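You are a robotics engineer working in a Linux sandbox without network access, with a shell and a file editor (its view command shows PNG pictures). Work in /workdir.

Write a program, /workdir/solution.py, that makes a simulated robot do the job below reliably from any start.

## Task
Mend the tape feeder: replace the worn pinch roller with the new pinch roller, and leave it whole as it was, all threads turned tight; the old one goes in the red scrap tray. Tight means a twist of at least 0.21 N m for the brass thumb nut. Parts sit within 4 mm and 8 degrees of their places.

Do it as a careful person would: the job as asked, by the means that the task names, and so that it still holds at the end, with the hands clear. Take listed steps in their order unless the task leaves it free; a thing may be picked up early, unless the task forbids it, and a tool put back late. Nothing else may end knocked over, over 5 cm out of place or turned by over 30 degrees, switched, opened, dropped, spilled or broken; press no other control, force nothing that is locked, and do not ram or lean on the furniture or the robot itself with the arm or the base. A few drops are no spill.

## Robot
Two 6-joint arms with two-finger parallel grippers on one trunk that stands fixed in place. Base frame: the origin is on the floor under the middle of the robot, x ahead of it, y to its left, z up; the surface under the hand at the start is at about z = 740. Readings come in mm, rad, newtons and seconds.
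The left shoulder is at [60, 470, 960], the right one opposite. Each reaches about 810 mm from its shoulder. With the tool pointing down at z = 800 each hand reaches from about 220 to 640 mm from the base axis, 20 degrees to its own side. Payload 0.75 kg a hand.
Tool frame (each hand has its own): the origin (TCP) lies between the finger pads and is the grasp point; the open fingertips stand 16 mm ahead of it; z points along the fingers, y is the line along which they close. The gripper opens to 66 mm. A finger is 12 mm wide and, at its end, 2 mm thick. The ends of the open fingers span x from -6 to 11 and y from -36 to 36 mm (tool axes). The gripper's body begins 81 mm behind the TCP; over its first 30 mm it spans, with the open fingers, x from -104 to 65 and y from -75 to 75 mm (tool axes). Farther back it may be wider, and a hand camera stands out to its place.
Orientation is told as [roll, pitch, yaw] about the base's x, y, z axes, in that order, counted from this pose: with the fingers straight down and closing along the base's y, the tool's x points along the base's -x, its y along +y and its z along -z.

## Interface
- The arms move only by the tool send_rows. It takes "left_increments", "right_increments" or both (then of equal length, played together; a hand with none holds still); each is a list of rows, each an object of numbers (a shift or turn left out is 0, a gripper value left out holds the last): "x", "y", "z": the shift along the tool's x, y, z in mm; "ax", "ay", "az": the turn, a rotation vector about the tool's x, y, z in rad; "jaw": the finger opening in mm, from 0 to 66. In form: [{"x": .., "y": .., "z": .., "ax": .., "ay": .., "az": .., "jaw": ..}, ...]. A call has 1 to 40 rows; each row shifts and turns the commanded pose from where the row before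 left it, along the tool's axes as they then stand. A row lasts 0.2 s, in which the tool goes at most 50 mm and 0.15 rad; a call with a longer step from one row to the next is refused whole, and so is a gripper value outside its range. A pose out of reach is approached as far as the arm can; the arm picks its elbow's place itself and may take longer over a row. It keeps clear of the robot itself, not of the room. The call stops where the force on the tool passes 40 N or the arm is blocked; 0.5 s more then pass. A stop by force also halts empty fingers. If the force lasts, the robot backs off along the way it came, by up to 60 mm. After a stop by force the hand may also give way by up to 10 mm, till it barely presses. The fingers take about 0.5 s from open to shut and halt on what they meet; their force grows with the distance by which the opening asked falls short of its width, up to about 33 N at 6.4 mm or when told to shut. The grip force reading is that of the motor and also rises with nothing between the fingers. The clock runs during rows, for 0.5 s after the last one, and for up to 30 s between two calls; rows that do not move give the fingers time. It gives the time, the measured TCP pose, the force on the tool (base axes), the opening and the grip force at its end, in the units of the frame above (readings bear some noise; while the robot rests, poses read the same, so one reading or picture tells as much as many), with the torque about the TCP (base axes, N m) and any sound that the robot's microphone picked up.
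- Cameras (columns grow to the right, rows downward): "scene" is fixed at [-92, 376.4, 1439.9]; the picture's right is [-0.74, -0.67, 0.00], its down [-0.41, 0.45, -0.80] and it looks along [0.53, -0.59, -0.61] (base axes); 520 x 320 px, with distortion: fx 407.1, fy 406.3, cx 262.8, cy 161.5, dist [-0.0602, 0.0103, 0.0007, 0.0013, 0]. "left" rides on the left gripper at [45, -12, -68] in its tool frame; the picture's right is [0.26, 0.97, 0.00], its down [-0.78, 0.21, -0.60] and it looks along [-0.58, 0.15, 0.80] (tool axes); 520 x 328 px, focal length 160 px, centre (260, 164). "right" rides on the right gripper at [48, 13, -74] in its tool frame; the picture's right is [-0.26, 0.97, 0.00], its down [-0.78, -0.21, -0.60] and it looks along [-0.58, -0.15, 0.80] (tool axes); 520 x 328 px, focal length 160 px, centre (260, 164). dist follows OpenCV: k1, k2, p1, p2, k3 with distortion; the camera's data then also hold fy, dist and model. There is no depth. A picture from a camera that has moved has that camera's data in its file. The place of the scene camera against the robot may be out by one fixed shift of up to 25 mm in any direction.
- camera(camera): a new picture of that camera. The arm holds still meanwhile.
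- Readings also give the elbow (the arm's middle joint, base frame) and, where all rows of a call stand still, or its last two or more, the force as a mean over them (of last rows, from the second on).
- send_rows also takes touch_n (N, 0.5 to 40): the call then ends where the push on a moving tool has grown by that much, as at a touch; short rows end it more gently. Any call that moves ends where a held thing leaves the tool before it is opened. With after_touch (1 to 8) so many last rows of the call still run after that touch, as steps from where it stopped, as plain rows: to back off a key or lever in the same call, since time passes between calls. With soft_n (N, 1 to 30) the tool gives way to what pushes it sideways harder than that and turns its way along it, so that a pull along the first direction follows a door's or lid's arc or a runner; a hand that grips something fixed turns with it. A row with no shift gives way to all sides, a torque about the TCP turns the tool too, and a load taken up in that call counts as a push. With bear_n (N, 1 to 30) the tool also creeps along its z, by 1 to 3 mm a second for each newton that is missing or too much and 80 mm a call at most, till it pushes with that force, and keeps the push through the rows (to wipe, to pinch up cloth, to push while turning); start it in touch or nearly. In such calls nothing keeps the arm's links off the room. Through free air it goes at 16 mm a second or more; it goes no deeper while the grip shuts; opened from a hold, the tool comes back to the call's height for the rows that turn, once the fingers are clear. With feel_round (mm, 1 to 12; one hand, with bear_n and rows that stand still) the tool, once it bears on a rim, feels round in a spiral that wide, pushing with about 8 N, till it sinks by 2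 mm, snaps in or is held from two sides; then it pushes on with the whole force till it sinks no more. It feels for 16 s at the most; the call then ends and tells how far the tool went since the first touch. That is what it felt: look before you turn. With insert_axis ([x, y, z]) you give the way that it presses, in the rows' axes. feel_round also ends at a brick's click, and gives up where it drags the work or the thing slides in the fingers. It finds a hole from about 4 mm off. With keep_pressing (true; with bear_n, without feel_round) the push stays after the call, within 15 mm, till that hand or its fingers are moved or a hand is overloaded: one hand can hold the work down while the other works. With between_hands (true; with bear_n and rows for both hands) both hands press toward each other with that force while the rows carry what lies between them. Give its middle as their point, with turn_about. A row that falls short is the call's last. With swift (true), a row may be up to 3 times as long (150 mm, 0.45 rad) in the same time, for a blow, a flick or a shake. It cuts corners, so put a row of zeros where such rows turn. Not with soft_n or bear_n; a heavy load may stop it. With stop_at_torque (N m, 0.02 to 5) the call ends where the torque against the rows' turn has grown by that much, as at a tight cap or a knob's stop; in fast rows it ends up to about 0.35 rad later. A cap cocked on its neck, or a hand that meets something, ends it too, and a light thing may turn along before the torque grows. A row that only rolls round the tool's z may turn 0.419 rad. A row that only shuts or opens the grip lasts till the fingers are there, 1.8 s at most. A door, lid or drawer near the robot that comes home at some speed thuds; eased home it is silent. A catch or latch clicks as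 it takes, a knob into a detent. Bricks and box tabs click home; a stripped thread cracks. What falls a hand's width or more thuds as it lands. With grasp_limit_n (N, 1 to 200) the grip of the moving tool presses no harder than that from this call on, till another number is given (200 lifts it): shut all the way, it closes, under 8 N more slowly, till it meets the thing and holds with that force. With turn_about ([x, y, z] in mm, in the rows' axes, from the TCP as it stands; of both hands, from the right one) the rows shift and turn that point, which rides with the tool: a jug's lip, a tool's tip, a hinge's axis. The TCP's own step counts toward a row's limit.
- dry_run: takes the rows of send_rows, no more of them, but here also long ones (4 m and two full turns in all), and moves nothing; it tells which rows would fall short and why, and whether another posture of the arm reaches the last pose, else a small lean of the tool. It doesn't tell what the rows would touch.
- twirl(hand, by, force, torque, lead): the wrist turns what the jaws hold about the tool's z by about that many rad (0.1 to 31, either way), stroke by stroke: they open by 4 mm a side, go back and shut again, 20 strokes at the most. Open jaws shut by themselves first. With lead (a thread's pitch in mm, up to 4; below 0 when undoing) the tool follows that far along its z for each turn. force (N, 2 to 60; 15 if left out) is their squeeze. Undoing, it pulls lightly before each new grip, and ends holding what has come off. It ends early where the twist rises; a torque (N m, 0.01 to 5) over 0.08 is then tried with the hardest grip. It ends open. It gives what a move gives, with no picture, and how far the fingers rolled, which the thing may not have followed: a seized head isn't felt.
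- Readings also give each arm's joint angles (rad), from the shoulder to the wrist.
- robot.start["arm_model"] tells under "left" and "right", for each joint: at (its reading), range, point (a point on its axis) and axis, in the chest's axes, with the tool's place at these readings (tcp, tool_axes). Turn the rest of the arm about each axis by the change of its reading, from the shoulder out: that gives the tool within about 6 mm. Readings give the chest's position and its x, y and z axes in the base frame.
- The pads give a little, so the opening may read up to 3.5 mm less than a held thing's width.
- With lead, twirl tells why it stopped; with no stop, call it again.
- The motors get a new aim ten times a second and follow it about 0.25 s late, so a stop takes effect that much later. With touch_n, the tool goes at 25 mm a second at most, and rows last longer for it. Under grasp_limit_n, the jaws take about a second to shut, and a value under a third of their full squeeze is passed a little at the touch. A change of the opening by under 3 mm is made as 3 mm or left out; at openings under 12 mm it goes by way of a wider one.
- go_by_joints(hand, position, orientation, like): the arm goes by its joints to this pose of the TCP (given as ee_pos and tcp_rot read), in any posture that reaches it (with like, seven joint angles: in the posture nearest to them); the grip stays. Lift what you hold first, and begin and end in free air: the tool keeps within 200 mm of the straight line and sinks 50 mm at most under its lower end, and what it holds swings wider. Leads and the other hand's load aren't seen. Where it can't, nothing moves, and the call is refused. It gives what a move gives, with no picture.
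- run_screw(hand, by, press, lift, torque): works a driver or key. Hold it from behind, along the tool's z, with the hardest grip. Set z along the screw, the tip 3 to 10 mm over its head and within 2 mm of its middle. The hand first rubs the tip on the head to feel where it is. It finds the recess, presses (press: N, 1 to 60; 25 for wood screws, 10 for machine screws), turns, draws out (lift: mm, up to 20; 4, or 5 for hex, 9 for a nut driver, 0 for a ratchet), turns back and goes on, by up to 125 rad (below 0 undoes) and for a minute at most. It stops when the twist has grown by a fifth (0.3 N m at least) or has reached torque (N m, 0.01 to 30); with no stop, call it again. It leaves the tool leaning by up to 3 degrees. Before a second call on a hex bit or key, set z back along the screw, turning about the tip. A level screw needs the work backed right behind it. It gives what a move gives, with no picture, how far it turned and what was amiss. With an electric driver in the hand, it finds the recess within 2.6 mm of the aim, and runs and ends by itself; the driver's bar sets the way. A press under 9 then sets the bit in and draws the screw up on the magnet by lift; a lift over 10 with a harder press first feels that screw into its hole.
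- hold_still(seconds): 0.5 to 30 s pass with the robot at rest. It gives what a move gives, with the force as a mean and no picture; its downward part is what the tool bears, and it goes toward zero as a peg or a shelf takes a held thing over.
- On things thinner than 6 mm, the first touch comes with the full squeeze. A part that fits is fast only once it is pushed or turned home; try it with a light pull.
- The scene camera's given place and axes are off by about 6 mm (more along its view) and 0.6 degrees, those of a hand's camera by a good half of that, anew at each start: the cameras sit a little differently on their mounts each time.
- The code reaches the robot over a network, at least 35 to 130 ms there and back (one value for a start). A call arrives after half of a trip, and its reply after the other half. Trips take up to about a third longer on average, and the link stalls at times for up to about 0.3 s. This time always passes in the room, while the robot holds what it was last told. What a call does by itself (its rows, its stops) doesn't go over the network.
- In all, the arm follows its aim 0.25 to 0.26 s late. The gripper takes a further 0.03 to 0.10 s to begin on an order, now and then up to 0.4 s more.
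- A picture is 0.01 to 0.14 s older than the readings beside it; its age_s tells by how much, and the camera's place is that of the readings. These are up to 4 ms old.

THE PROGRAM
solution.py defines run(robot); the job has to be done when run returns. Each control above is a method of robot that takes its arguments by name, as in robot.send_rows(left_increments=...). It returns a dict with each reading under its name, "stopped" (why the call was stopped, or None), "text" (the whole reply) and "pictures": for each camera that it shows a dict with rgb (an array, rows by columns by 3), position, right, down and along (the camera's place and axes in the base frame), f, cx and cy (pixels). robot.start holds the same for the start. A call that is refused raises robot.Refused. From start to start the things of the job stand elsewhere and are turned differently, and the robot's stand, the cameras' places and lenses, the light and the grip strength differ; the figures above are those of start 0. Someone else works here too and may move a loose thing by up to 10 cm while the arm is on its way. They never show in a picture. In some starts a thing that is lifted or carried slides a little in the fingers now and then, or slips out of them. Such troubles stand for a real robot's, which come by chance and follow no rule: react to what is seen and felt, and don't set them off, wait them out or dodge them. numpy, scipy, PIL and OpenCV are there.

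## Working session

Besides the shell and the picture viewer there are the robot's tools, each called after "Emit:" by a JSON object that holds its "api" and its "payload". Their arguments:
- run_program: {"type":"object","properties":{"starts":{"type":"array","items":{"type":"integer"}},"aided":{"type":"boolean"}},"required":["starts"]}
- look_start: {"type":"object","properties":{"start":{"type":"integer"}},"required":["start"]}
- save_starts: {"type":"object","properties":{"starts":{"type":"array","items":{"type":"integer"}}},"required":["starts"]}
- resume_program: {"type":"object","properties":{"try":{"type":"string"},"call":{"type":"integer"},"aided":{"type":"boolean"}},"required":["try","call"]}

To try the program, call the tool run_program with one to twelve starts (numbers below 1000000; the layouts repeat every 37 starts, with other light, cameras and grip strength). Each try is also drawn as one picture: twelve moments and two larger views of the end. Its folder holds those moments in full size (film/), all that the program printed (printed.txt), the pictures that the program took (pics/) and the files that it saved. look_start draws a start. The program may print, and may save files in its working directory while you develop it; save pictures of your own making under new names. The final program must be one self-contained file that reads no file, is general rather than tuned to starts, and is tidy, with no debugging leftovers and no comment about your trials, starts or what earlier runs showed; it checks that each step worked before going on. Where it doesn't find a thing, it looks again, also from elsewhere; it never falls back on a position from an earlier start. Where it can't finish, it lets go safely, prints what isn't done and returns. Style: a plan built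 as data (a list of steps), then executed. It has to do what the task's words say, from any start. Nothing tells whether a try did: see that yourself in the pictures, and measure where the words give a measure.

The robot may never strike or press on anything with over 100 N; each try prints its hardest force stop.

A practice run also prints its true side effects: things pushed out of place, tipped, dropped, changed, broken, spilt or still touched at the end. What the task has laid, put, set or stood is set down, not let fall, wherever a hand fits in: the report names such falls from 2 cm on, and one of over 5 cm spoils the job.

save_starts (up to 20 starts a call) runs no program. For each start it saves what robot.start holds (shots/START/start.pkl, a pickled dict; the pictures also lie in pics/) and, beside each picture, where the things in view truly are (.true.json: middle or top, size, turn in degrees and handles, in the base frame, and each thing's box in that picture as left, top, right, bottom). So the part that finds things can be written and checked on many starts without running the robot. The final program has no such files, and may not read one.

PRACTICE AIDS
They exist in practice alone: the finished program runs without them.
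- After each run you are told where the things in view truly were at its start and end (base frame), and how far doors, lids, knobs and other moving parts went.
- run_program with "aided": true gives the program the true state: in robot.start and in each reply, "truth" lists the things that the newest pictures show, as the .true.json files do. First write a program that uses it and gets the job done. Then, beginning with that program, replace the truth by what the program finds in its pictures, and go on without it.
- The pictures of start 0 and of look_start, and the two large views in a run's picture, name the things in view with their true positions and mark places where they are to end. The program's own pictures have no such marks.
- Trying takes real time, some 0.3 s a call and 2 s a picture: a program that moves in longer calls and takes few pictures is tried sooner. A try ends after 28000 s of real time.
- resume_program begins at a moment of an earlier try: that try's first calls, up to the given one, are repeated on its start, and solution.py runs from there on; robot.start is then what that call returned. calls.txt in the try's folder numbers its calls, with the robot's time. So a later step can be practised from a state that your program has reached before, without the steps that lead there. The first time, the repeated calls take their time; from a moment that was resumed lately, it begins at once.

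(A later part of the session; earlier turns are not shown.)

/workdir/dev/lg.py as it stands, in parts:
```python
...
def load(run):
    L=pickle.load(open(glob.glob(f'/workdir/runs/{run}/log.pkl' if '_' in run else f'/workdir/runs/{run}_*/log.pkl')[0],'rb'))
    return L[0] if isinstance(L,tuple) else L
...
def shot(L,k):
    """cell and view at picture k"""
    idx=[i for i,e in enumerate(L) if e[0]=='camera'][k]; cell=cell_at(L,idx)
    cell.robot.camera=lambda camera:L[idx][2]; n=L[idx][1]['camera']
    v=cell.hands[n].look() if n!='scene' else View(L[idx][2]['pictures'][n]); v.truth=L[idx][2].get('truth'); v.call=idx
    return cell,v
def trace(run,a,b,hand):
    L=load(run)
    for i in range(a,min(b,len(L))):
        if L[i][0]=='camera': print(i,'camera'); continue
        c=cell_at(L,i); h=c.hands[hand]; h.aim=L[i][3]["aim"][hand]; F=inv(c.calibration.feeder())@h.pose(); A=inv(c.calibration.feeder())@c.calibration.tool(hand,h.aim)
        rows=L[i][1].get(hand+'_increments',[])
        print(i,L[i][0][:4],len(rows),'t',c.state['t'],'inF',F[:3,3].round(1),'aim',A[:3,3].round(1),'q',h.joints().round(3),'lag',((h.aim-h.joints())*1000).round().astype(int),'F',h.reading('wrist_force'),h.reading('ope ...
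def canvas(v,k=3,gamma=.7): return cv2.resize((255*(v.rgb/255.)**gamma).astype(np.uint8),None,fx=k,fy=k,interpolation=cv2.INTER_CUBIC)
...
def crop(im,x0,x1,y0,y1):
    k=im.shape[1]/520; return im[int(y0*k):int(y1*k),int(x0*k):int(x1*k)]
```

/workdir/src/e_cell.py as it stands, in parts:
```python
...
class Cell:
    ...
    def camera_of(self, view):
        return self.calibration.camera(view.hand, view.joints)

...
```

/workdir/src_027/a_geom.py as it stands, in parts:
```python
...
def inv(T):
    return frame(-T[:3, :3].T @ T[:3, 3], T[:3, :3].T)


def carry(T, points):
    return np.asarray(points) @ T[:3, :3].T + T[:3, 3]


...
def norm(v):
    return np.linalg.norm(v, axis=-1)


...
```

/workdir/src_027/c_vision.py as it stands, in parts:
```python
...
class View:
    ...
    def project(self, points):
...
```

View /workdir/v/a.png

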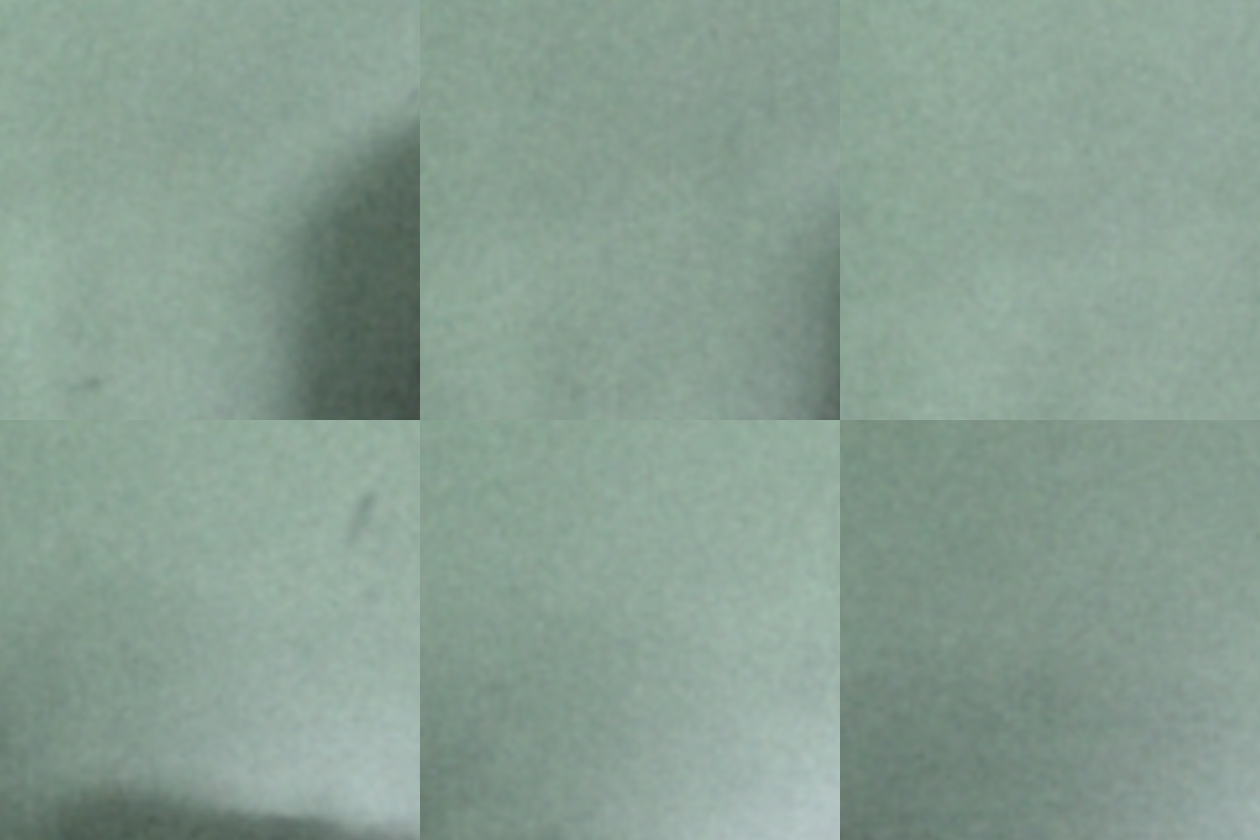

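```bash
cd /workdir; cat src/e_cell.py; sed -n 90,104p src/b_shapes.py; sed -n 1,45p src/c_vision.py
```

```text
# ------------------------------------------------------------------ things

class Thing:
    """Something on the table.

    foot: the height of its frame when it stands there; berth: the room that is left round it;
    hull: the solids by whose paints it is found.
    """

    def __init__(self, name, solids, foot=0.0, berth=10.0, gap=4.0, hull=None):
        self.name, self.solids, self.model, self.foot, self.berth = name, solids, Model(solids, gap), foot, berth
        self.hull = hull or solids
        self.extent = abs(np.vstack([solid.corners for solid in solids])).max(0)[:2]
        self.pose = self.fitted = self.grip = self.last_seen = None
        self.round_about, self.decoys = None, []

    def beyond(self, pose, places):
        """How far these places on the table lie beyond its ends and its sides, when it has this pose."""
        return abs(carry(inv(pose), at_height(places, pose[2, 3]))[..., :2]) - self.extent

    def lose(self, place):
        self.pose = self.fitted = self.grip = None
        self.last_seen = place[:2]


class Part(Thing):
    """A part that the hands move. It is fitted to the feeder, loose at a pose, held with a grip, or lost.

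    seat: its pose on the feeder; entry: how far above its seat it meets the feeder; holds: how far along
    it the fingers may go, the best place first; depth: how far above its middle the tool's point stays;
    turns: turns that leave its shape the same; round_about: the axis about which it is round;
    thread: how far it is screwed down.
    """

    def __init__(self, name, solids, seat, foot, width, entry, holds, depth, turns, round_about=None, thread=0.0):
        super().__init__(name, solids, foot, gap=1.5)
        self.seat, self.width, self.entry, self.thread = seat, width, entry, thread
        self.holds, self.depth, self.opening = holds, depth, width + 18
        self.turns, self.round_about = [frame(axes=axes) for axes in turns], round_about
        self.fitted, self.failed_grips = seat, []

    def height(self):
        """How far above its seat the fitted part is."""
        return self.fitted[2, 3] - self.seat[2, 3]

    def sway(self, mm):
        """The spread of a pose that may be off by so much at any of the part's edges."""
        return mm / np.array([1, 1, 1, self.extent[1], self.extent[0], self.extent[0]])

    def grasp(self, pitch, hold=0):
        """The tool's pose in the part's frame, leaning about the line along which the fingers close."""
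        place = frame((self.holds[hold], 0, 0), ry(pitch) @ DOWN)
        return place @ shift(-6 * min(abs(pitch), 0.4), 0, -self.depth - 4 * abs(pitch))


def make_nut(side):
    return Part("thumb nut", nut_solids(), shift(side * POST_X, 0, 103), foot=6.0, width=27.0, entry=11.0,
                holds=[0], depth=13.3, turns=[rz(k * np.pi / 8) for k in range(16)], round_about=2, thread=6.0)


def make_bridge():
    return Part("pressure bridge", bridge_solids(), shift(z=92), foot=17.0, width=27.5, entry=21.0,
                holds=[-20, 3], depth=8.0, turns=[rz(0), rz(np.pi)])


def make_roller(name, paint):
    turns = [rz(end) @ rx(spin) for end in (0, np.pi) for spin in np.arange(-4, 5) * 0.12]
    return Part(name, roller_solids(paint), shift(z=66), foot=17.9, width=35.5, entry=31.0,
                holds=[3, -15], depth=8.0, turns=turns, round_about=0)


class Cell:
    """The robot, and what is known of the things on the table."""

    def __init__(self, robot):
        self.robot, self.state = robot, robot.start
        self.hands = {name: Hand(self, name) for name in HANDS}
        self.calibration = Calibration({name: inv(hand.read_pose()) @ View(robot.start["pictures"][name]).given
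                                        for name, hand in self.hands.items()})
        self.parts = {"first nut": make_nut(-1), "second nut": make_nut(1), "bridge": make_bridge(),
                      "worn roller": make_roller("worn pinch roller", "brown"),
                      "new roller": make_roller("new pinch roller", "orange")}
        self.parts["new roller"].fitted = None
        self.tray = Thing("scrap tray", tray_solids(), berth=0, hull=tray_hull())
        self.rest = Thing("roller rest", rest_solids(), berth=0)
        self.leaflet = Thing("leaflet", leaflet_solids(), berth=40, gap=50)
        self.frame = Thing("tape feeder", frame_solids())
        self.bare, self.calibrated, self.surveys = None, set(), 0
        self.random = np.random.default_rng(0)

    def call(self, control, **arguments):
        try:
            reply = getattr(self.robot, control)(**arguments)
        except self.robot.Refused as refusal:
            raise Trouble(f"the robot refused: {refusal}") from None
        if "left_ee_pos" in reply:
            self.state = reply
        return reply

    def pose_of(self, thing):
        if thing is self.frame:
            return self.calibration.feeder()
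        return thing.pose if thing.fitted is None else self.calibration.feeder() @ thing.fitted

    def feeder_solids(self, but=None):
        return self.frame.solids + [solid.moved(part.fitted) for part in self.parts.values()
                                    if part.fitted is not None and part is not but for solid in part.solids]

    def loose_things(self, but=None):
        things = (self.tray, self.rest, self.leaflet, *self.parts.values())
        return [thing for thing in things if thing.pose is not None and thing is not but]

    def obstacles(self, but=None):
        """Groups of solids with their poses."""
        return [(self.feeder_solids(but), self.calibration.feeder()), (ROBOT_FRONT, np.eye(4)),
                *[(thing.solids, thing.pose) for thing in self.loose_things(but)]]

    def tall_obstacles(self):
        leaflet = [] if self.leaflet.pose is None else [(self.leaflet.solids, self.leaflet.pose)]
        return [(ROBOT_FRONT, np.eye(4)), *leaflet]

    def camera_of(self, view):
        return self.calibration.camera(view.hand, view.joints)

    def past_load(self, view):
        """The picture with the part that its hand holds blocked out."""
        part = self.hands[view.hand].held
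        return view.without(part.solids, inv(self.calibration.mount(view.hand)) @ part.grip) if part else view

    def best_fit(self, view, model, guess, spread, tries, enough, reaches):
        """Fits the model from starts scattered ever more widely round the guess, till a fit is good enough."""
        best = None
        for k in range(tries):
            start = guess @ from_vector(self.random.multivariate_normal(np.zeros(6), spread) * np.sqrt(k / 4))
            found = fit_model(view, model, guess, 4 * spread, reaches, start=start)
            best = found if best is None or found[1] > best[1] else best
            if best[1] > enough:
                break
        return best

    def learn_mount(self, view):
        def tool_seen(x):
            return inv(self.calibration.mount(view.hand, x))

        model = Model(finger_solids(view.opening), 1.0)
        guess = search_fingers(view, model, inv(self.calibration.mounts[view.hand]))
        spread = np.diag([3, 3, 3, 0.004, 0.004, 0.004]) ** 2
        T, share, information = fit_model(view, model, guess, spread, (3, 2, 2, 2), match_fingers)
        if share > 0.6:
            self.calibration.observe(tool_seen, T, information, [0.2, 0.2, 0.4, 0.002, 0.002, 0.002])
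        return share > 0.6

    def learn_feeder(self, view, hint=None, needed=0.38):
        """Corrects the feeder's place and the arm's calibration by this picture, if it shows the feeder."""
        def feeder_seen(x):
            return inv(self.calibration.camera(view.hand, view.joints, x)) @ self.calibration.feeder(x)

        guess, spread = self.calibration.predict(feeder_seen)
        spread += np.diag([0.7, 0.7, 0.7, 0.005, 0.005, 0.005]) ** 2
        reaches = (10, 8, 6, 4, 3, 2, 2) if spread[:3, :3].trace() > 16 else (5, 4, 3, 2, 2)
        model, start = Model(self.feeder_solids()), guess if hint is None else inv(self.camera_of(view)) @ hint
        T, share, information = self.best_fit(self.past_load(view), model, start, spread, 20, 0.6, reaches)
        if share > needed:
            moved = to_vector(inv(guess) @ T)[[0, 1, 5]]
            if norm(moved / np.sqrt(spread.diagonal()[[0, 1, 5]])) > 5:
                self.calibration.loosen_feeder(20, 0.2)
            self.calibration.observe(feeder_seen, T, information, [0.2, 0.2, 0.3, 0.003, 0.003, 0.002])
        return share > needed

    def fit_pose(self, view, thing, guess, spread, tries=24, enough=0.7):
        """The thing's pose in the base frame that suits the picture best, and the share of edges that agree."""
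        camera, spread = self.camera_of(view), np.array(spread, float)
        if thing.round_about is not None:
            spread[3 + thing.round_about] = 0.005
        T, share, _ = self.best_fit(view, thing.model, inv(camera) @ guess, np.diag(spread ** 2), tries, enough,
                                    (8, 6, 4, 3, 2, 2))
        return camera @ T, share

    def learn_grip(self, view):
        """Corrects how the held part sits in the fingers, between which it may have slid or pivoted."""
        part, tool = self.hands[view.hand].held, self.calibration.tool(view.hand, view.joints)
        seen, share = self.fit_pose(view, part, tool @ part.grip, [1.5, 1.5, 1.5, 0.02, 0.05, 0.02], 12)
        if share < 0.7:
            wide = self.fit_pose(view, part, tool @ part.grip, [5, 1.5, 3, 0.03, 0.2, 0.03], 60, 0.8)
            seen, share = max((seen, share + 0.05), wide, key=lambda fit: fit[1])
        if share > 0.5:
            part.grip = inv(tool) @ seen
        return share > 0.5


        solids.append(box((-38.1, 38.1), (s * 21, s * 54.9), (44, 45.9), "white"))
        solids.append(rod((s * POST_X, 0), 7.8, 2, (11.5, 87.1), "steel"))
        solids.append(rod((s * POST_X, 0), 2.9, 2, (87.1, STUD_TOP - 0.7), "steel", 12))
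    return solids


def nut_solids():
    return [rod((0, 0), 13.7, 2, (-6, 6), "brass"), rod((0, 0), 3.2, 2, (-6.05, 6.05), "hole", 16)]


def bridge_solids():
    solids = [box((-84.9, 84.9), (-14, 14), (-5, 5), "white")]
    for s in (-1, 1):
        solids.append(rod((s * POST_X, 0), 3.4, 2, (-5.05, 5.05), "hole", 16))
        solids.append(box((s * 39, s * 51), (-7, 7), (-17, -5), "steel"))
# ------------------------------------------------------------------ vision

def sample(image, pixels):
    x, y = pixels[..., 0].astype(np.float32), pixels[..., 1].astype(np.float32)
    return cv2.remap(image, x, y, cv2.INTER_LINEAR, borderMode=cv2.BORDER_REPLICATE)


class View:
    """One picture with its camera's data."""

    def __init__(self, data):
        self.data, self.rgb = data, np.ascontiguousarray(data["rgb"])
        U, _, V = np.linalg.svd(np.c_[data["right"], data["down"], data["along"]])
        self.given = frame(data["position"], U @ V)
        r, g, b = np.moveaxis(np.sqrt(self.rgb.astype(np.float32) / 255) * 100, 2, 0)
        layers = (((r + g + b) / 3, 0.6), (1.5 * (r - g), 0.9), (1.5 * (b - (r + g) / 2), 0.9))
        self.tones = np.dstack([cv2.GaussianBlur(layer, (0, 0), blur) for layer, blur in layers])
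        self.blocked = np.zeros(self.rgb.shape[:2], np.uint8)
        self.hand = None

    def project(self, points):
        d, depth = self.data, np.maximum(points[..., 2], 1e-3)
        x, y = points[..., 0] / depth, points[..., 1] / depth
        if "dist" in d:
            k1, k2, p1, p2, k3 = d["dist"]
            r = np.minimum(x * x + y * y, 1.5)
            g = 1 + k1 * r + k2 * r ** 2 + k3 * r ** 3
            x, y = x * g + 2 * p1 * x * y + p2 * (r + 2 * x * x), y * g + p1 * (r + 2 * y * y) + 2 * p2 * x * y
        return np.stack([d["cx"] - 0.5 + d["f"] * x, d["cy"] - 0.5 + d.get("fy", d["f"]) * y], -1)

    def silhouette(self, solids, T, margin=0):
        """The pixels that these solids cover, when T carries them into the camera's axes."""
        mask = np.zeros(self.blocked.shape, np.uint8)
        for solid in solids:
            points = carry(T, solid.corners)
            if points[:, 2].max() > 10:
                pixels = self.project(np.c_[points[:, :2], np.maximum(points[:, 2], 3)])
                cv2.fillConvexPoly(mask, cv2.convexHull(np.round(pixels * 4).astype(np.int32)), 1, shift=2)
        return cv2.dilate(mask, np.ones((2 * margin + 1,) * 2))

    def without(self, solids, T):
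        """The same picture with these solids blocked out."""
        view = copy.copy(self)
        view.blocked = np.maximum(self.blocked, self.silhouette(solids, T, 2))
        return view
```

```bash
cd /workdir; cat src/d_robot.py src/g_ways.py
```

```text
# ------------------------------------------------------------------- robot

REACH = 597.0
CLEAR = TABLE + 160


class Trouble(Exception):
    """A step did not do what it should."""


class Calibration:
    """Joint offsets, sag and camera mounts of both arms, and the feeder's place, as one Kalman filter."""

    BLOCK = {"left": 0, "right": 15}
    ARM_SPREAD = [0.02, 0.025, 0.02, 0.04, 0.03, 0.04, 0.007, 0.007, 0.007, 3, 3, 5, 0.004, 0.004, 0.004]
    FEEDER = slice(30, 33)

    def __init__(self, mounts):
        self.mounts, self.x = mounts, np.zeros(33)
        self.P = np.diag(np.r_[self.ARM_SPREAD, self.ARM_SPREAD, 1, 1, 1] ** 2.0)
        for hand in HANDS:
            q = np.array([0.8, 0.5, 1.4, 0, 1.2, 0])
            self.update(lambda x: self.tool(hand, q, x)[:3, 3] - forward(hand, q)[:3, 3], np.eye(3) / 7 ** 2)

    def arm(self, hand, x=None):
        return (self.x if x is None else x)[self.BLOCK[hand]:self.BLOCK[hand] + 15]

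    def offsets(self, hand, q, x=None):
        y = self.arm(hand, x)
        return y[:6] + np.array([0, y[6], y[7], 0, y[8], 0]) * gravity_levers(q)

    def tool(self, hand, q, x=None):
        return forward(hand, q + self.offsets(hand, q, x))

    def mount(self, hand, x=None):
        y, given = self.arm(hand, x), self.mounts[hand]
        return frame(given[:3, 3] + y[9:12], turn(y[12:]) @ given[:3, :3])

    def camera(self, hand, q, x=None):
        return self.tool(hand, q, x) @ self.mount(hand, x)

    def feeder(self, x=None):
        px, py, yaw = (self.x if x is None else x)[self.FEEDER]
        return frame((px, py, TABLE), rz(yaw))

    def put_feeder(self, pose):
        self.x[self.FEEDER] = *pose[:2, 3], bearing(pose[:, 0])
        self.P[self.FEEDER], self.P[:, self.FEEDER] = 0, 0
        self.loosen_feeder(15, 0.06)

    def loosen_feeder(self, mm, rad):
        self.P[self.FEEDER, self.FEEDER] += np.diag([mm, mm, rad]) ** 2

    def predict(self, pose_of):
        """A pose that depends on the state, with its covariance."""
        T = pose_of(self.x)
        J = slopes(lambda x: to_vector(inv(T) @ pose_of(x)), self.x, 1e-5)
        return T, J @ self.P @ J.T

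    def update(self, misses, information):
        x, prior = self.x, np.linalg.inv(self.P)
        for _ in range(2):
            J = slopes(misses, x, 1e-5)
            P = np.linalg.inv(prior + J.T @ information @ J)
            x = x - P @ (J.T @ information @ misses(x) + prior @ (x - self.x))
        self.x, self.P = x, (P + P.T) / 2

    def observe(self, pose_of, seen, information, floor):
        noise = np.linalg.inv(information + 1e-6 * np.eye(6)) + np.diag(floor) ** 2
        self.update(lambda x: to_vector(inv(seen) @ pose_of(x)), np.linalg.inv(noise))


class Hand:
    """Moves one arm to true poses, making up for the play that friction leaves in its joints."""

    PLAY = np.array([[-3, -11.5, -7, -3, -5, -5], [3, 8, 5, 3, 5, 5]]) / 1000
    PLAY_BY_LOAD = np.array([[0, -31, -11, 0, 0, 0], [0, -10, -6, 0, 0, 0]]) / 1000
    MOST_EXTRA = np.array([1.5, 9, 4, 2.5, 3, 3]) / 1000
    LEVER = np.array([500, 500, 350, 200, 200, 70])
    SPARE = np.array([0.1, 0.035, 0.1, 0.1, 0.06, 0.15])

    def __init__(self, cell, name):
        self.cell, self.name, self.held = cell, name, None
        self.aim, self.extra_play = self.joints(), np.zeros((2, 6))
        ranges = np.delete(cell.robot.start["arm_model"][name]["range"], 2, 0)
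        self.low, self.high = ranges[:, 0] + self.SPARE, ranges[:, 1] - self.SPARE

    def reading(self, key):
        return self.cell.state[f"{self.name}_{key}"]

    def read_pose(self):
        return frame(self.reading("ee_pos"), Rotation.from_euler("xyz", self.reading("tcp_rot")).as_matrix() @ DOWN)

    def joints(self):
        return inverse(self.name, self.read_pose(), self.reading("joint angles")[6])

    def pose(self):
        return self.cell.calibration.tool(self.name, self.joints())

    def play(self, q):
        """How far the aim has to lie below and above each joint's angle before the joint turns."""
        return self.PLAY + self.PLAY_BY_LOAD * gravity_levers(q) + self.extra_play

    def joints_for(self, T):
        q = inverse(self.name, T)
        return q - self.cell.calibration.offsets(self.name, q)

    def reaches(self, T, spare=0):
        if norm(wrist_of(self.name, T)) > REACH - spare:
            return False
        q = self.joints_for(T)
        return bool(np.all((q > self.low + 0.005 * spare) & (q < self.high - 0.005 * spare)))

    def within_reach(self, T):
        """The pose T, leaning about the tool's point as far as it takes to reach it."""
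        facing = rz(bearing(T[:3, 3] - SHOULDER[self.name]))
        for lean in np.arange(0, 0.9, 0.02):
            leaning = frame(T[:3, 3], facing @ ry(-lean) @ facing.T @ T[:3, :3])
            if self.reaches(leaning, -2):
                return leaning
        raise Trouble(f"the {self.name} arm does not reach that far")

    def tool_at(self, place, yaw=0.0, lean=0.0):
        """A downward tool pose whose yaw and outward lean are counted from the arm's own direction."""
        return frame(place, rz(bearing(place - SHOULDER[self.name])) @ ry(-lean) @ rz(yaw) @ DOWN)

    def miss(self, T):
        now = self.pose()
        return np.r_[now[:3, 3] - T[:3, 3], Rotation.from_matrix(now[:3, :3] @ T[:3, :3].T).as_rotvec()]

    def rows_to(self, aim, step=35, angle=0.14):
        """Rows that take the arm's aim to these joint angles."""
        n = 1
        while True:
            poses = course(self.name, self.aim, aim, n)
            moves = np.array([to_vector(inv(A) @ B) for A, B in zip(poses, poses[1:])])
            excess = max(norm(moves[:, :3]).max() / step, norm(moves[:, 3:]).max() / angle)
            if excess <= 1:
                self.aim = aim
                return [dict(zip(("x", "y", "z", "ax", "ay", "az"), map(float, v))) for v in moves]
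            n = max(n + 1, int(n * excess))

    def check(self, reply):
        if reply["stopped"] or "as far as the arm can" in reply["text"]:
            self.aim = self.joints()
            raise Trouble((reply["stopped"] or "an arm could not get there").split(": ")[-1].split(";")[0])

    def send(self, rows, **options):
        for k in range(0, len(rows), 40):
            self.check(self.cell.call("send_rows", **{f"{self.name}_increments": rows[k:k + 40]}, **options))

    def anchor(self, aim):
        """Tells the robot its aim outright, since rows count from the last aim and so drift."""
        T = forward(self.name, aim)
        try:
            reply = self.cell.call("go_by_joints", hand=self.name, position=T[:3, 3].tolist(),
                                   orientation=Rotation.from_matrix(T[:3, :3] @ DOWN).as_euler("xyz").tolist(),
                                   like=np.insert(aim, 2, 0).tolist())
        except Trouble:
            return self.send(self.rows_to(aim))
        self.aim = aim
        self.check(reply)

    def move(self, *poses, step=35, angle=0.14, jaw=None, **options):
        """Leads the tool through these poses, taking up each joint's play before it has to turn."""
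        rows, last = [], self.joints()
        for T in poses:
            goal = self.joints_for(T)
            way = np.sign(goal - last) * (abs(goal - last) * self.LEVER > 0.2)
            play = np.choose(way > 0, self.play(goal))
            slack = way * np.maximum(way * (last + np.choose(way > 0, self.play(last)) - self.aim) - 0.002, 0)
            if max(abs(slack) * self.LEVER) > 1:
                rows += self.rows_to(self.aim + slack)
            rows += self.rows_to(np.where(way == 0, self.aim, goal + play), step, angle)
            last = np.where(way == 0, last, goal)
        if jaw is not None:
            rows[0]["jaw"] = float(jaw)
        self.send(rows, **options)

    def room_along(self, poses):
        """How near the gripper and its load come to anything tall on the way through these poses."""
        points = np.vstack(gripper_points(66))
        if self.held:
            points = np.vstack([points, carry(self.held.grip, self.held.model.points[::8])])
        joints = [inverse(self.name, T) for T in poses]
        way = [T for a, b in zip(joints, joints[1:]) for T in course(self.name, a, b, 14)]
        return clearance(np.vstack([carry(T, points) for T in way]), self.cell.tall_obstacles())

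    def way_across(self, T):
        """Poses that lead to T, drawn in toward the shoulder as far as it takes to pass what is tall."""
        def drawn_in(pose, radius):
            out = pose[:2, 3] - SHOULDER[self.name][:2]
            return self.within_reach(shift(*-out * max(0, 1 - radius / norm(out))) @ pose)

        now, best = self.pose(), (-np.inf, None)
        for radius in (None, 480, 420, 360, 300):
            way = [T] if radius is None else [drawn_in(now, radius), drawn_in(T, radius), T]
            room = self.room_along([now, *way])
            best = (room, way) if room > best[0] + 4 else best
            if best[0] > 35:
                break
        return best[1]

    def travel(self, T, jaw=None):
        """Goes up, across above the things on the table, and down to the pose T. A stretched arm rises slowly."""
        now, stretched = self.pose(), gravity_levers(self.joints())[1] > 1.3
        if now[2, 3] < CLEAR - 10:
            up = [self.within_reach(raised(now, dz)) for dz in np.linspace(0, CLEAR - now[2, 3], 3)[1:]]
            self.move(*up, step=8 if stretched else 35)
        self.anchor(self.aim)
        heights = np.unique(np.linspace(0, max(0, CLEAR - T[2, 3]), 3))[::-1]
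        top, *down = [self.within_reach(raised(T, dz)) for dz in heights]
        self.move(*self.way_across(top), *down, jaw=jaw)

    def nudge(self, T):
        """A short move through free air. Joints that follow it show how much play they have."""
        goal, before = self.joints_for(T), self.joints()
        way, play = np.sign(goal - before) * (abs(goal - before) * self.LEVER > 0.2), self.play(goal)
        self.anchor(goal + np.where(way == 0, play.mean(0), np.choose(way > 0, play)))
        left = np.clip(goal - self.joints(), -0.005, 0.005)
        for j in np.flatnonzero(way * (self.joints() - before) > 0.0015):
            self.extra_play[int(way[j] > 0), j] += 0.3 * left[j]
        self.extra_play = np.clip(self.extra_play, -self.MOST_EXTRA, self.MOST_EXTRA)

    def settle(self, T, flat=0.8, height=1.2, tilt=0.015):
        """Brings the tool to the pose T near by. The demands ease with each try."""
        miss = self.miss(T)
        if norm(miss[:3]) > 8 or norm(miss[3:]) > 0.08:
            self.move(self.within_reach(raised(T, 1.5)), step=15, angle=0.07)
        for ease in np.linspace(0.6, 3.4, 16).clip(1, 3):
            miss = self.miss(T) / ease
            if norm(miss[:2]) < flat and -height * min(1, 2 / ease) < miss[2] < height and norm(miss[3:]) < tilt:
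                return
            self.nudge(T)
        raise Trouble(f"the {self.name} hand is held up")

    def lower(self, T, step=2.0):
        """Goes straight down to T in short steps, or till something bears the tool."""
        free, gap = np.clip(self.reading("wrist_force")[2], 3, 10), np.inf
        while gap > 0 and self.miss(T)[2] > 0:
            gap = max(0, min(gap, self.miss(T)[2]) - step)
            self.move(raised(T, gap), step=3)
            if self.miss(raised(T, gap))[2] / 6 + (self.reading("wrist_force")[2] - free) / 8 > 1:
                return

    def feel_down(self):
        """Feels round under a light push till what the fingers hold drops into its place."""
        self.cell.call("send_rows", **{f"{self.name}_increments": [{"z": 0.0}] * 2}, bear_n=8, feel_round=3,
                       insert_axis=(-self.read_pose()[2, :3]).tolist())
        self.aim = self.joints()

    def lift(self, height, pull, step=4.0):
        """Goes straight up in short steps. Tells whether it got there without pulling much harder than pull (N)."""
        top, gap = raised(self.pose(), height), np.inf
        while gap > 0 and self.miss(top)[2] < 0:
            gap = max(0, min(gap, -self.miss(top)[2]) - step)
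            self.move(raised(top, -gap), step=4)
            if -self.miss(raised(top, -gap))[2] / 1.8 - self.reading("wrist_force")[2] - 6 > pull:
                return False
        return self.miss(top)[2] > -8

    def withdraw(self):
        self.move(*[self.within_reach(raised(self.pose(), dz)) for dz in (15, 35)], step=10)

    def roll(self, angle, **options):
        count = int(np.ceil(abs(angle) / 0.41))
        self.aim = self.aim + np.r_[np.zeros(5), angle * SIDE[self.name]]
        self.send([{"az": float(angle / count)}] * count, **options)

    def jaw(self, opening):
        """Moves the fingers, with the aim in the middle of the joints' play so that friction holds the arm still."""
        self.send([*self.rows_to(self.joints() + self.play(self.joints()).mean(0)), {"jaw": float(opening)}])

    def look(self):
        view = View(self.cell.call("camera", camera=self.name)["pictures"][self.name])
        read = view.given @ inv(self.cell.calibration.mounts[self.name])
        view.hand, view.joints = self.name, inverse(self.name, read, self.reading("joint angles")[6])
        view.opening = self.reading("opening")
        fingers = finger_solids(view.opening) + knuckle_solids(view.opening)
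        return view.without(fingers, inv(self.cell.calibration.mount(self.name)))


# ---------------------------------------------------------------- planning

PITCHES = np.arange(-5, 6) * 0.12
REGRIP_COST = 1.2
ALIKE = (10, 10, 10, 0.3, 0.3, 0.3)


def clearance(points, groups):
    """The least distance from these points to any solid of these groups."""
    return min(solid.distance(local).min() for solids, T in groups
               for local in [carry(inv(T), points)] for solid in solids)


def easiest(hand, part, poses, obstacles, rise, spare):
    """The cost and pose of the best of these tool poses: upright, within reach and with room around it."""
    fingers, body = gripper_points(part.opening)
    leans = [3 * lean_of(T) ** 2 if T[2, 2] < -0.5 else np.inf for T in poses]
    best = np.inf, None
    for k in np.argsort(leans):
        T = poses[k]
        if leans[k] >= best[0]:
            break
        if hand.reaches(T, spare) and hand.reaches(raised(T, rise), spare):
            stretch = max(0, norm(wrist_of(hand.name, raised(T, rise))) - 570) / 36
            cost, tips = leans[k] + stretch ** 2 + 0.02 * inverse(hand.name, T)[5] ** 2, carry(T, fingers)
            if cost < best[0] and tips[:, 2].min() > TABLE - 3:
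                room = min(clearance(tips, obstacles) + 4, clearance(carry(T, body), obstacles) / 2) - spare / 2
                cost += np.inf if room <= 0 else 4 / min(room, 12) - 1 / 3
                cost += 0.3 * max(0, TABLE + 2 - tips[:, 2].min())
                best = (cost, T) if cost < best[0] else best
    return best


def rise_from(part, pose):
    """How far the part has to go straight up to be free of the feeder."""
    return part.entry + 5 if pose[2, 3] > TABLE + 55 else 5


def grips_at(cell, part, pose):
    """For each hand, pitch and hold, the cost and tool pose of the best grip on the part in this pose."""
    obstacles, found = cell.obstacles(but=part), {}
    for name, pitch, hold in itertools.product(HANDS, PITCHES, range(len(part.holds))):
        poses = [pose @ S @ part.grasp(pitch, hold) for S in part.turns]
        cost, T = easiest(cell.hands[name], part, poses, obstacles, rise_from(part, pose), 2)
        if T is not None:
            failures = sum(norm(to_vector(inv(T) @ failed) / ALIKE) < 1 for failed in part.failed_grips)
            found[name, pitch, hold] = cost + 0.3 * hold + 0.7 * failures, T
    return found


def grip_cost(cell, hand, part, pose, T, spare):
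    """The cost of this one tool pose, with the part in this pose."""
    return easiest(hand, part, [T], cell.obstacles(but=part), rise_from(part, pose), spare)[0]


def best_leg(start, end):
    return min(((start[key][0] + end[key][0], key) for key in start if key in end), default=(np.inf, None))


def plan_way(cell, part, goals):
    """The hand and grip that take the part to one of the goals, or else to a place on the way there.

    Goals are pairs of a cost and a pose. Gives the hand, its pose, and the goals of this leg.
    """
    start = grips_at(cell, part, cell.pose_of(part))
    if not start:
        raise Trouble(f"no hand can get at the {part.name}")
    best, ends = (np.inf, None, None), {}
    for extra, pose in goals:
        if extra + min(cost for cost, _ in start.values()) >= best[0]:
            break
        end = {key: (cost + extra, T) for key, (cost, T) in grips_at(cell, part, pose).items()}
        ends = {key: min(ends.get(key, (np.inf,)), end.get(key, (np.inf,)), key=lambda e: e[0]) for key in {*ends, *end}}
        best = min(best, (*best_leg(start, end), goals), key=lambda way: way[0])
    if best[0] > REGRIP_COST and ends:
        hands = [min(grips, key=lambda key: grips[key][0])[0] for grips in (start, ends)]
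        for extra, pose in table_goals(cell, part, hands)[:60]:
            if REGRIP_COST + extra < best[0]:
                between = grips_at(cell, part, pose)
                cost, key = best_leg(start, between)
                cost += REGRIP_COST + extra + best_leg(between, ends)[0]
                best = min(best, (cost, key, [(0, pose)]), key=lambda way: way[0])
    if best[1] is None:
        raise Trouble(f"there is no way to move the {part.name}")
    return cell.hands[best[1][0]], start[best[1]][1], best[2]


def plan_put(cell, hand, goals):
    """The pose in which the hand had best set down what it holds."""
    part, best = hand.held, (np.inf, None)
    obstacles = cell.obstacles(but=part)
    for extra, pose in goals:
        if extra >= best[0]:
            break
        cost, T = easiest(hand, part, [pose @ S @ inv(part.grip) for S in part.turns], obstacles, rise_from(part, pose), -2)
        best = min(best, (cost + extra, T), key=lambda way: way[0])
    if best[1] is None:
        raise Trouble(f"the {part.name} cannot be put in its place as it is held")
    return best[1] @ part.grip


def check_put(cell, hand, T):
    """Makes sure that the held part, as it now sits in the fingers, can be put down with this tool pose."""
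    part = hand.held
    if np.isinf(grip_cost(cell, hand, part, T @ part.grip, T, -5)):
        raise Trouble(f"the {part.name} has shifted too far in the fingers")


def table_goals(cell, part, hands, keep_middle_free=False):
    """Bare places on the table for the part, the handiest for these hands first."""
    places = np.mgrid[250:600:15, -540:541:15].reshape(2, -1).T.astype(float)
    spans = {name: norm(places - SHOULDER[name][:2]) for name in HANDS}
    costs = 0.002 * norm(places - (cell.calibration.feeder() @ part.seat)[:2, 3])
    costs += sum(3 * (np.maximum(spans[name] - 570, 0) / 190) ** 2 for name in hands)
    costs += keep_middle_free * 0.5 * (np.maximum(*spans.values()) < 720)
    reach = part.extent[0] - part.width / 2
    goals = []
    for heading in np.arange(6 if reach > 1 else 1) * np.pi / 6:
        spine = np.linspace(-reach, reach, 7)[:, None] * (np.cos(heading), np.sin(heading))
        room = room_on_table(cell, places[:, None] + spine, part).min(1) - part.width / 2
        for k in np.flatnonzero((room > 10) & (np.max([spans[name] for name in hands], 0) < 740)):
            cost = costs[k] + 25 / min(room[k], 70) - 25 / 70
            goals.append((cost, frame((*places[k], TABLE + part.foot), rz(heading))))
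    if not goals:
        raise Trouble(f"there is no room on the table for the {part.name}")
    goals.sort(key=lambda goal: goal[0])
    return [(cost - goals[0][0], pose) for cost, pose in goals[:400]]


def tray_goals(cell, part):
    return [(abs(y) / 100 + abs(yaw), cell.tray.pose @ frame((0, y, 4 + part.foot), rz(yaw)))
            for y, yaw in ((0, 0), (-10, 0), (10, 0), (0, -0.25), (0, 0.25))]
```

```bash
cd /workdir/dev; cat > t41.py <<'E'
from lg import *
L=load('032_start1013'); ims=[]
for k in (68,69,70,81,82,83):
    c,v=shot(L,k); C=inv(c.camera_of(v))
    t=min([t for t in v.truth if t['name']=='brass thumb nut' and 'centre' in t],key=lambda t:norm(carry(C,np.array(t['centre']))))
    u=v.project(carry(C,np.array([t['centre']])))[0]
    im=canvas(v,6,.8); ims.append(cv2.resize(crop(im,u[0]-40,u[0]+40,u[1]-40,u[1]+40),(400,400)))
cv2.imwrite('/workdir/v/a.png',np.vstack([np.hstack(ims[:3]),np.hstack(ims[3:])])[:,:,::-1])
E
python3 t41.py
```

```text
(no output)
```

View /workdir/v/a.png

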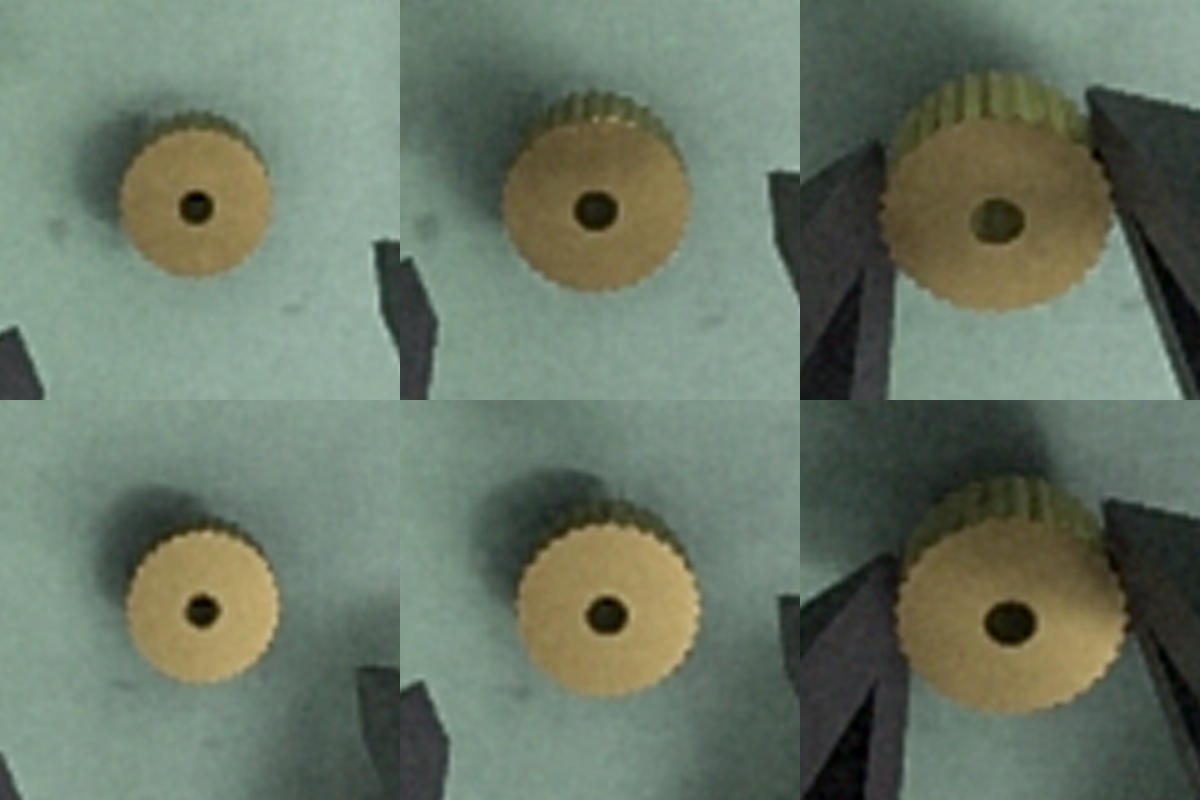

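```bash
cd /workdir; sed -n '385,431p' runs/032_start1016/out.txt | grep -v "  nudge" | sed 's/truth.*(.worn pinc/truth (worn/' | cut -c1-210 | tail -32; echo; sed -n '715,729p' runs/032_start4/out.txt | grep -v "  nudge" | sed 's/truth.*(.worn pinc/truth (worn/' | cut -c1-210; grep -n "MAP" runs/032_start4/out.txt | cut -c1-330; grep -n -A8 "def in_tray" src/f_find.py
```

```text
  [pic 47 call 246 left]
     truth (worn', [0.0, 0.0, 66.0], -76.0, 0)]
     bare True (430, 345, 757, -90)
  [pic 48 call 248 left]
     truth (worn', [0.0, 0.0, 66.0], -76.0, 0)]
     fit 5 share 0.85 [-0.2  0.2 -0.8] [ 0.1 -0.5 -0.1]
     grip True [-17.7   0.    9.3] z axis [ 0.01  0.   -1.  ]
      step l t 438.5 inF [-218.8  143.1   30.7] miss [-0.2 -0.6 -0.2] [-0.1  0.   0.1] lag [-2 -3  1 -2 -2  1] q6 -1.29 F [2.2, -1.2, 2.1] [0.09, 0.18, -0.04] jaw 27.4 33.1
      step l t 439.4 inF [-219.9  143.    26.7] miss [-0.6  0.5 -1.9] [-0.1  0.3  0.2] lag [ 0 -8  1 -6 -2  4] q6 -1.29 F [0.5, -0.6, 2.4] [0.1, 0.15, 0.01] jaw 27.4 33.1
      step l t 440.6 inF [-220.1  142.7   25.4] miss [-0.9  0.6  0.7] [0.2 0.1 0.2] lag [ 1  0 -1  5 -8 -7] q6 -1.28 F [-2.1, 1.4, 7.0] [-0.14, 0.14, 0.01] jaw 27.4 33.2
      step l t 441.6 inF [-219.6  143.9   25.3] miss [0.4 0.3 2.6] [ 0.1 -0.2  0.2] lag [ -3   4 -14   7  -6 -13] q6 -1.28 F [-8.3, 2.6, 7.6] [0.28, 0.25, 0.05] jaw 27.4 32.7
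  lower l t 441.6 inF [-219.6  143.9   25.3] miss [0.4 0.3 6.7] [ 0.1 -0.2  0.2] lag [ -3   4 -14   7  -6 -13] q6 -1.28 F [-8.3, 2.6, 7.6] [0.28, 0.25, 0.05] jaw 27.4 32.7
  [pic 49 call 256 left]
     truth (worn', [0.0, 0.0, 66.0], -76.0, 0)]
     fit 5 share 0.92 [1.7 0.8 1. ] [ 0.1 -0.5 -0.1]
==== MARK 5 call 256 t 444.6
  STEP put the worn roller in the scrap tray
  WAY worn pinch roller right lean 19 grasp [ 7. -2.  8.] direct
  travel l t 451.9 inF [-307.    29.4  314.6] miss [-1.5  0.8 -5.4] [ 0.1  0.5 -0.2] lag [ -1 -23 -18   3  12   7] q6 -0.03 F [0.2, 0.0, -4.7] [0.0, -0.16, -0.02] jaw 45.4 0.2
  travel r t 458.3 inF [  7.2  -3.4 133.2] miss [-1.2 -1.  -0.9] [-0.   0.1 -0. ] lag [  2   2 -18  -2   5   0] q6 2.42 F [2.3, 3.0, 2.3] [-0.15, 0.12, 0.02] jaw 54.0 0.0
  [pic 50 call 262 right]
     truth (worn', [0.0, 0.0, 66.0], -76.0, 0)]
     fit 14 share 0.52 [ 0.2 -1.2  0.1] [-0.5 -0.4 -0.5]
  [pic 51 call 264 right]
     truth (worn', [0.0, 0.0, 66.0], -76.0, 0)]
     fit 14 share 0.56 [-0.3 -0.2 -0.6] [-0.4 -0.6 -0.2]
  CLOSE_IN True cost 0.65
  settle r t 463.1 inF [ 7.2 -3.1 78.5] miss [-1.  -0.9 -0.6] [-0.3  0.1 -0.1] lag [ 2 -7 -1 -1 -7  1] q6 2.44 F [-1.0, -1.8, 2.8] [-0.18, 0.13, 0.01] jaw 54.0 0.0
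  settle r t 463.9 inF [ 6.3 -2.7 73.1] miss [-0.7  0.  -1. ] [-0.1  0.1 -0. ] lag [-4 -8  3  4 -7 -7] q6 2.44 F [0.8, 3.8, 1.9] [-0.21, 0.1, -0.01] jaw 54.0 0.0
  [call 274 send_rows] stopped in row 2 (right hand): the force on the tool passed its limit at 40 N (the readings are from after the stop); the commanded pose is now the measured one ['stopped in row 2 (right 
Trying to put the worn roller in the scrap tray: the force on the tool passed its limit at 40 N (the readings are from after the stop).
==== MARK 5 recover 274 call 274 t 473.7

  [pic 83 call 454 right]
     truth (worn', [312.5, 24.8, 139.0], -157.0, 7)]
     fit 9 share 0.51 [-6.3 -5.9 -6.6] [ 0.6 -0.3 -1. ]
  [pic 84 call 456 right]
     truth (worn', [322.0, 20.4, 56.0], -158.0, 7)]
     fit 2 share 0.67 [-0.1 -0.1  0.6] [-0.  -0.5 -0. ]
     fit 2 share 0.66 [-0.1 -0.1  0.6] [-0.  -0.5 -0. ]
     grip True [ 3.2 -0.   6.2] z axis [-0.13  0.   -0.99]
      step r t 777.5 inF [316.7  27.2  31.5] miss [0.8 1.  2.3] [ 0.1 -0.1 -0.3] lag [-3 -2 -7  2  0 -9] q6 0.18 F [-10.8, -5.4, 5.8] [0.15, -0.36, 0.01] jaw 35.4 33.0
      step r t 778.7 inF [316.6  28.3  31.1] miss [2.  1.3 3.9] [ 0.3 -0.4 -0.2] lag [-3  1  7  2 -6 -7] q6 0.18 F [2.4, 2.4, 15.1] [-0.19, 0.4, -0.01] jaw 35.4 33.4
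  lower r t 778.7 inF [316.6  28.3  31.1] miss [ 2.   1.3 17.2] [ 0.3 -0.4 -0.2] lag [-3  1  7  2 -6 -7] q6 0.18 F [2.4, 2.4, 15.1] [-0.19, 0.4, -0.01] jaw 35.4 33.4
  [pic 85 call 462 right]
     truth (worn', [319.4, 23.8, 22.0], -158.0, 13)]
     fit 2 share 0.72 [-0.3 -1.4 -0.6] [0.  0.2 0.2]
Trying to put the worn roller in the scrap tray: the worn pinch roller is not in the tray.
138:  MAP {'first nut': (443, 158, 843, -85), 'second nut': (456, 19, 843, -85), 'bridge': (450, 89, 832, -85), 'worn roller': (450, 89, 806, -85), 'new roller': (590, -73, 758, -8), 'tray': (520, -220, 740, 23), 'rest': (576, 145, 740, 90), 'leaflet': (812, -40, 740, -93), 'frame': (450, 89, 740, -85)}
694:  MAP {'first nut': (520, 268, 746, 0), 'second nut': (432, 266, 746, 0), 'bridge': (324, 209, 757, 90), 'worn roller': (341, 62, 758, 91), 'new roller': (592, -76, 758, 165), 'tray': (520, -220, 740, 23), 'rest': (576, 144, 740, 90), 'leaflet': (812, -40, 740, -93), 'frame': (454, 85, 740, -83)}
813:  MAP {'first nut': (520, 266, 746, 0), 'second nut': None, 'bridge': (325, 209, 757, 90), 'worn roller': None, 'new roller': (596, -76, 758, 172), 'tray': (524, -224, 740, 23), 'rest': (576, 144, 740, 90), 'leaflet': (812, -40, 740, -93), 'frame': (454, 85, 740, -83)}
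1338:  MAP {'first nut': (445, 155, 843, -83), 'second nut': (431, 267, 746, 0), 'bridge': (454, 85, 832, -83), 'worn roller': (517, -227, 765, 22), 'new roller': (454, 85, 806, -83), 'tray': (524, -216, 740, 15), 'rest': (576, 148, 740, 90), 'leaflet': (812, -40, 740, -93), 'frame': (454, 85, 740, -83)}
199:def in_tray(cell, part):
200-    if part.pose is None or cell.tray.pose is None:
201-        return False
202-    return bool(np.all(abs(carry(inv(cell.tray.pose), part.pose[:3, 3]) - (0, 0, 19)) < (80, 55, 10)))
203-
204-
205-def room_on_table(cell, places, but):
206-    """How far the bare table reaches round these places."""
207-    gaps = cv2.distanceTransform(np.uint8(np.pad(cell.bare, 1)), cv2.DIST_L2, 5)[1:-1, 1:-1] * PITCH
```

```bash
cd /workdir/dev; python3 -c "
from lg import *
trace('032_start1016',267,278,'right')" | cut -c1-260; cd ..; sed -n '431,520p' runs/032_start1016/out.txt | grep -E "WAY|lift|grip|MAP|seen|CLOSE|settle" | cut -c1-200;  sed -n '780,813p' runs/032_start4/out.txt | grep -A14 "search brass" | cut -c1-160; grep -n -A12 "^def resting" src/*.py
```

```text
267 send 2 t 465.6 inF [ 7.5 -1.7 71.7] aim [ 1.8  0.9 95.2] q [ 1.14  1.03  0.76 -0.07  1.05  2.44] lag [  1 -32  -8   4   2  -2] F [-4.0, -10.1, -0.2] 35.5 
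268 send 3 t 466.8 inF [ 6.7 -1.6 76.5] aim [ -0.6   2.9 115.9] q [ 1.14  1.02  0.74 -0.07  1.07  2.44] lag [  1 -59  -1   2  -4  -2] F [6.3, 13.6, -4.9] 35.5 
269 send 2 t 468.0 inF [ 9.1 -1.8 74.7] aim [  3.1   1.4 115. ] q [ 1.14  1.02  0.75 -0.07  1.07  2.44] lag [  2 -64   2   0   5   0] F [9.0, 19.2, -9.9] 35.5 
270 send 3 t 469.2 inF [ 9.  -1.5 78.8] aim [ -0.8   1.8 124.7] q [ 1.14  1.02  0.74 -0.07  1.09  2.44] lag [  4 -68  -5   4  -3   2] F [0.1, -2.6, -8.5] 35.5 
271 send 2 t 470.2 inF [ 9.1 -1.5 79.3] aim [  2.1  -0.5 122.9] q [ 1.14  1.02  0.73 -0.07  1.09  2.44] lag [  5 -73   9   3   3   1] F [7.7, 12.7, -9.3] 35.5 
272 send 2 t 471.2 inF [ 9.3 -1.7 79.7] aim [  2.3  -0.6 126.9] q [ 1.14  1.02  0.74 -0.07  1.09  2.44] lag [  5 -76   2   2  11   2] F [7.5, 11.7, -14.1] 35.5 
273 send 3 t 472.4 inF [ 9.4 -1.5 82.9] aim [ -0.1   1.4 136.7] q [ 1.14  1.02  0.73 -0.07  1.11  2.44] lag [  5 -79  -8   2   7   0] F [6.9, 11.3, -12.8] 35.5 
274 send 2 t 473.7 inF [ 9.3 -1.7 83.5] aim [  2.7  -0.8 134.9] q [ 1.14  1.02  0.73 -0.06  1.11  2.43] lag [  6 -81  -1  -1  19   2] F [0.2, 2.3, -2.5] 35.5 stopped in row 2 (right hand): the force on the tool passed its limit at 40 N (the readings are from a
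275 send 13 t 478.0 inF [ 10.2  -1.5 170.9] aim [  6.1   0.1 200. ] q [ 1.14  0.95  0.58 -0.06  1.31  2.42] lag [  1 -29 -30   5  10  -4] F [-0.6, 0.2, -7.6] 35.5 
276 go_b 0 t 478.8 inF [  9.3  -1.7 174.6] aim [  6.1   0.1 200. ] q [ 1.14  0.95  0.56 -0.06  1.32  2.42] lag [  0 -29 -19   2   3  -3] F [-0.4, -3.4, -3.0] 35.5 
277 send 19 t 483.2 inF [401.  -74.7 152.2] aim [399.7 -73.5 155.5] q [0.44 0.22 1.89 0.18 1.22 0.85] lag [ 0 -9  0  6 -3 -3] F [2.6, 0.6, 1.4] 35.5 
     grip True [ 6.  -0.1  7. ] z axis [ 0.23  0.   -0.97]
     search brass [('0.30', (520, 268, 746, 0)), ('0.19', (556, -64, 746, 0)), ('0.19', (648, -76, 746, 0))]
     fit 2 share 0.50 [-0.1 -1.9  0.1] [ 0.  -0.1 -0. ]
     fit 2 share 0.61 [-0.3 -2.2 -0.1] [-0.  -0.1 -0. ]
     fit 2 share 0.43 [-0.2 -1.9  0.2] [-0. -0.  0.]
     fit 2 share 0.42 [ 0.1 -2.   0.1] [ 0.  -0.1 -0. ]
     search brass [('0.18', (556, -64, 746, 0)), ('0.17', (432, 264, 746, 0)), ('0.17', (648, -76, 746, 0))]
     search white [('0.84', (324, 208, 757, 90)), ('0.58', (324, 148, 757, 90)), ('0.52', (324, 268, 757, 90))]
     fit 5 share 0.84 [ 1.2 -0.6 -0. ] [ 0.1  0.4 -0.2]
     fit 5 share 0.77 [ 0.9 -0.4  0.5] [-0.1  0.1 -0.2]
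     fit 5 share 0.66 [ 1.1 -0.6  0.4] [-0.5 -0.  -0.1]
     fit 5 share 0.59 [ 2.2 -0.1  1. ] [-0.2  0.  -0. ]
     fit 5 share 0.37 [-0.1 -0.5  0.3] [-0.5 -0.1  0.1]
     fit 5 share 0.40 [ 1.1 -0.3  0.8] [-0.1 -0.2  0. ]
     fit 5 share 0.39 [-0.6 -0.1  0.8] [-0.1 -0.2  0.1]
     fit 5 share 0.50 [-2.7 -0.9  0.3] [ 0.   0.4 -0.3]
     fit 5 share 0.56 [ 0.6 -0.6  0.7] [-0.2  0.2 -0.3]
     fit 5 share 0.35 [-1.6 -0.8  0.4] [-0.4  0.1 -0.4]
     fit 5 share 0.40 [-0.8 -0.1  0.8] [-0.2  0.3 -0. ]
     search brown [('0.22', (440, -236, 758, 112)), ('0.19', (532, -152, 758, 30)), ('0.18', (464, -180, 758, 23))]
     search orange [('0.53', (596, -76, 758, 172)), ('0.31', (592, -68, 758, 128)), ('0.30', (600, -68, 758, 38))]
src/a_geom.py:73:def resting(T):
src/a_geom.py-74-    """A pose that was seen, taken as level unless it clearly is not."""
src/a_geom.py-75-    return levelled(T) if lean_of(T) < 0.08 else T
src/a_geom.py-76-
src/a_geom.py-77-
src/a_geom.py-78-def from_vector(v):
src/a_geom.py-79-    return frame(v[:3], turn(v[3:]))
src/a_geom.py-80-
src/a_geom.py-81-
src/a_geom.py-82-def to_vector(T):
src/a_geom.py-83-    return np.r_[T[:3, 3], Rotation.from_matrix(T[:3, :3]).as_rotvec()]
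src/a_geom.py-84-
src/a_geom.py-85-
```

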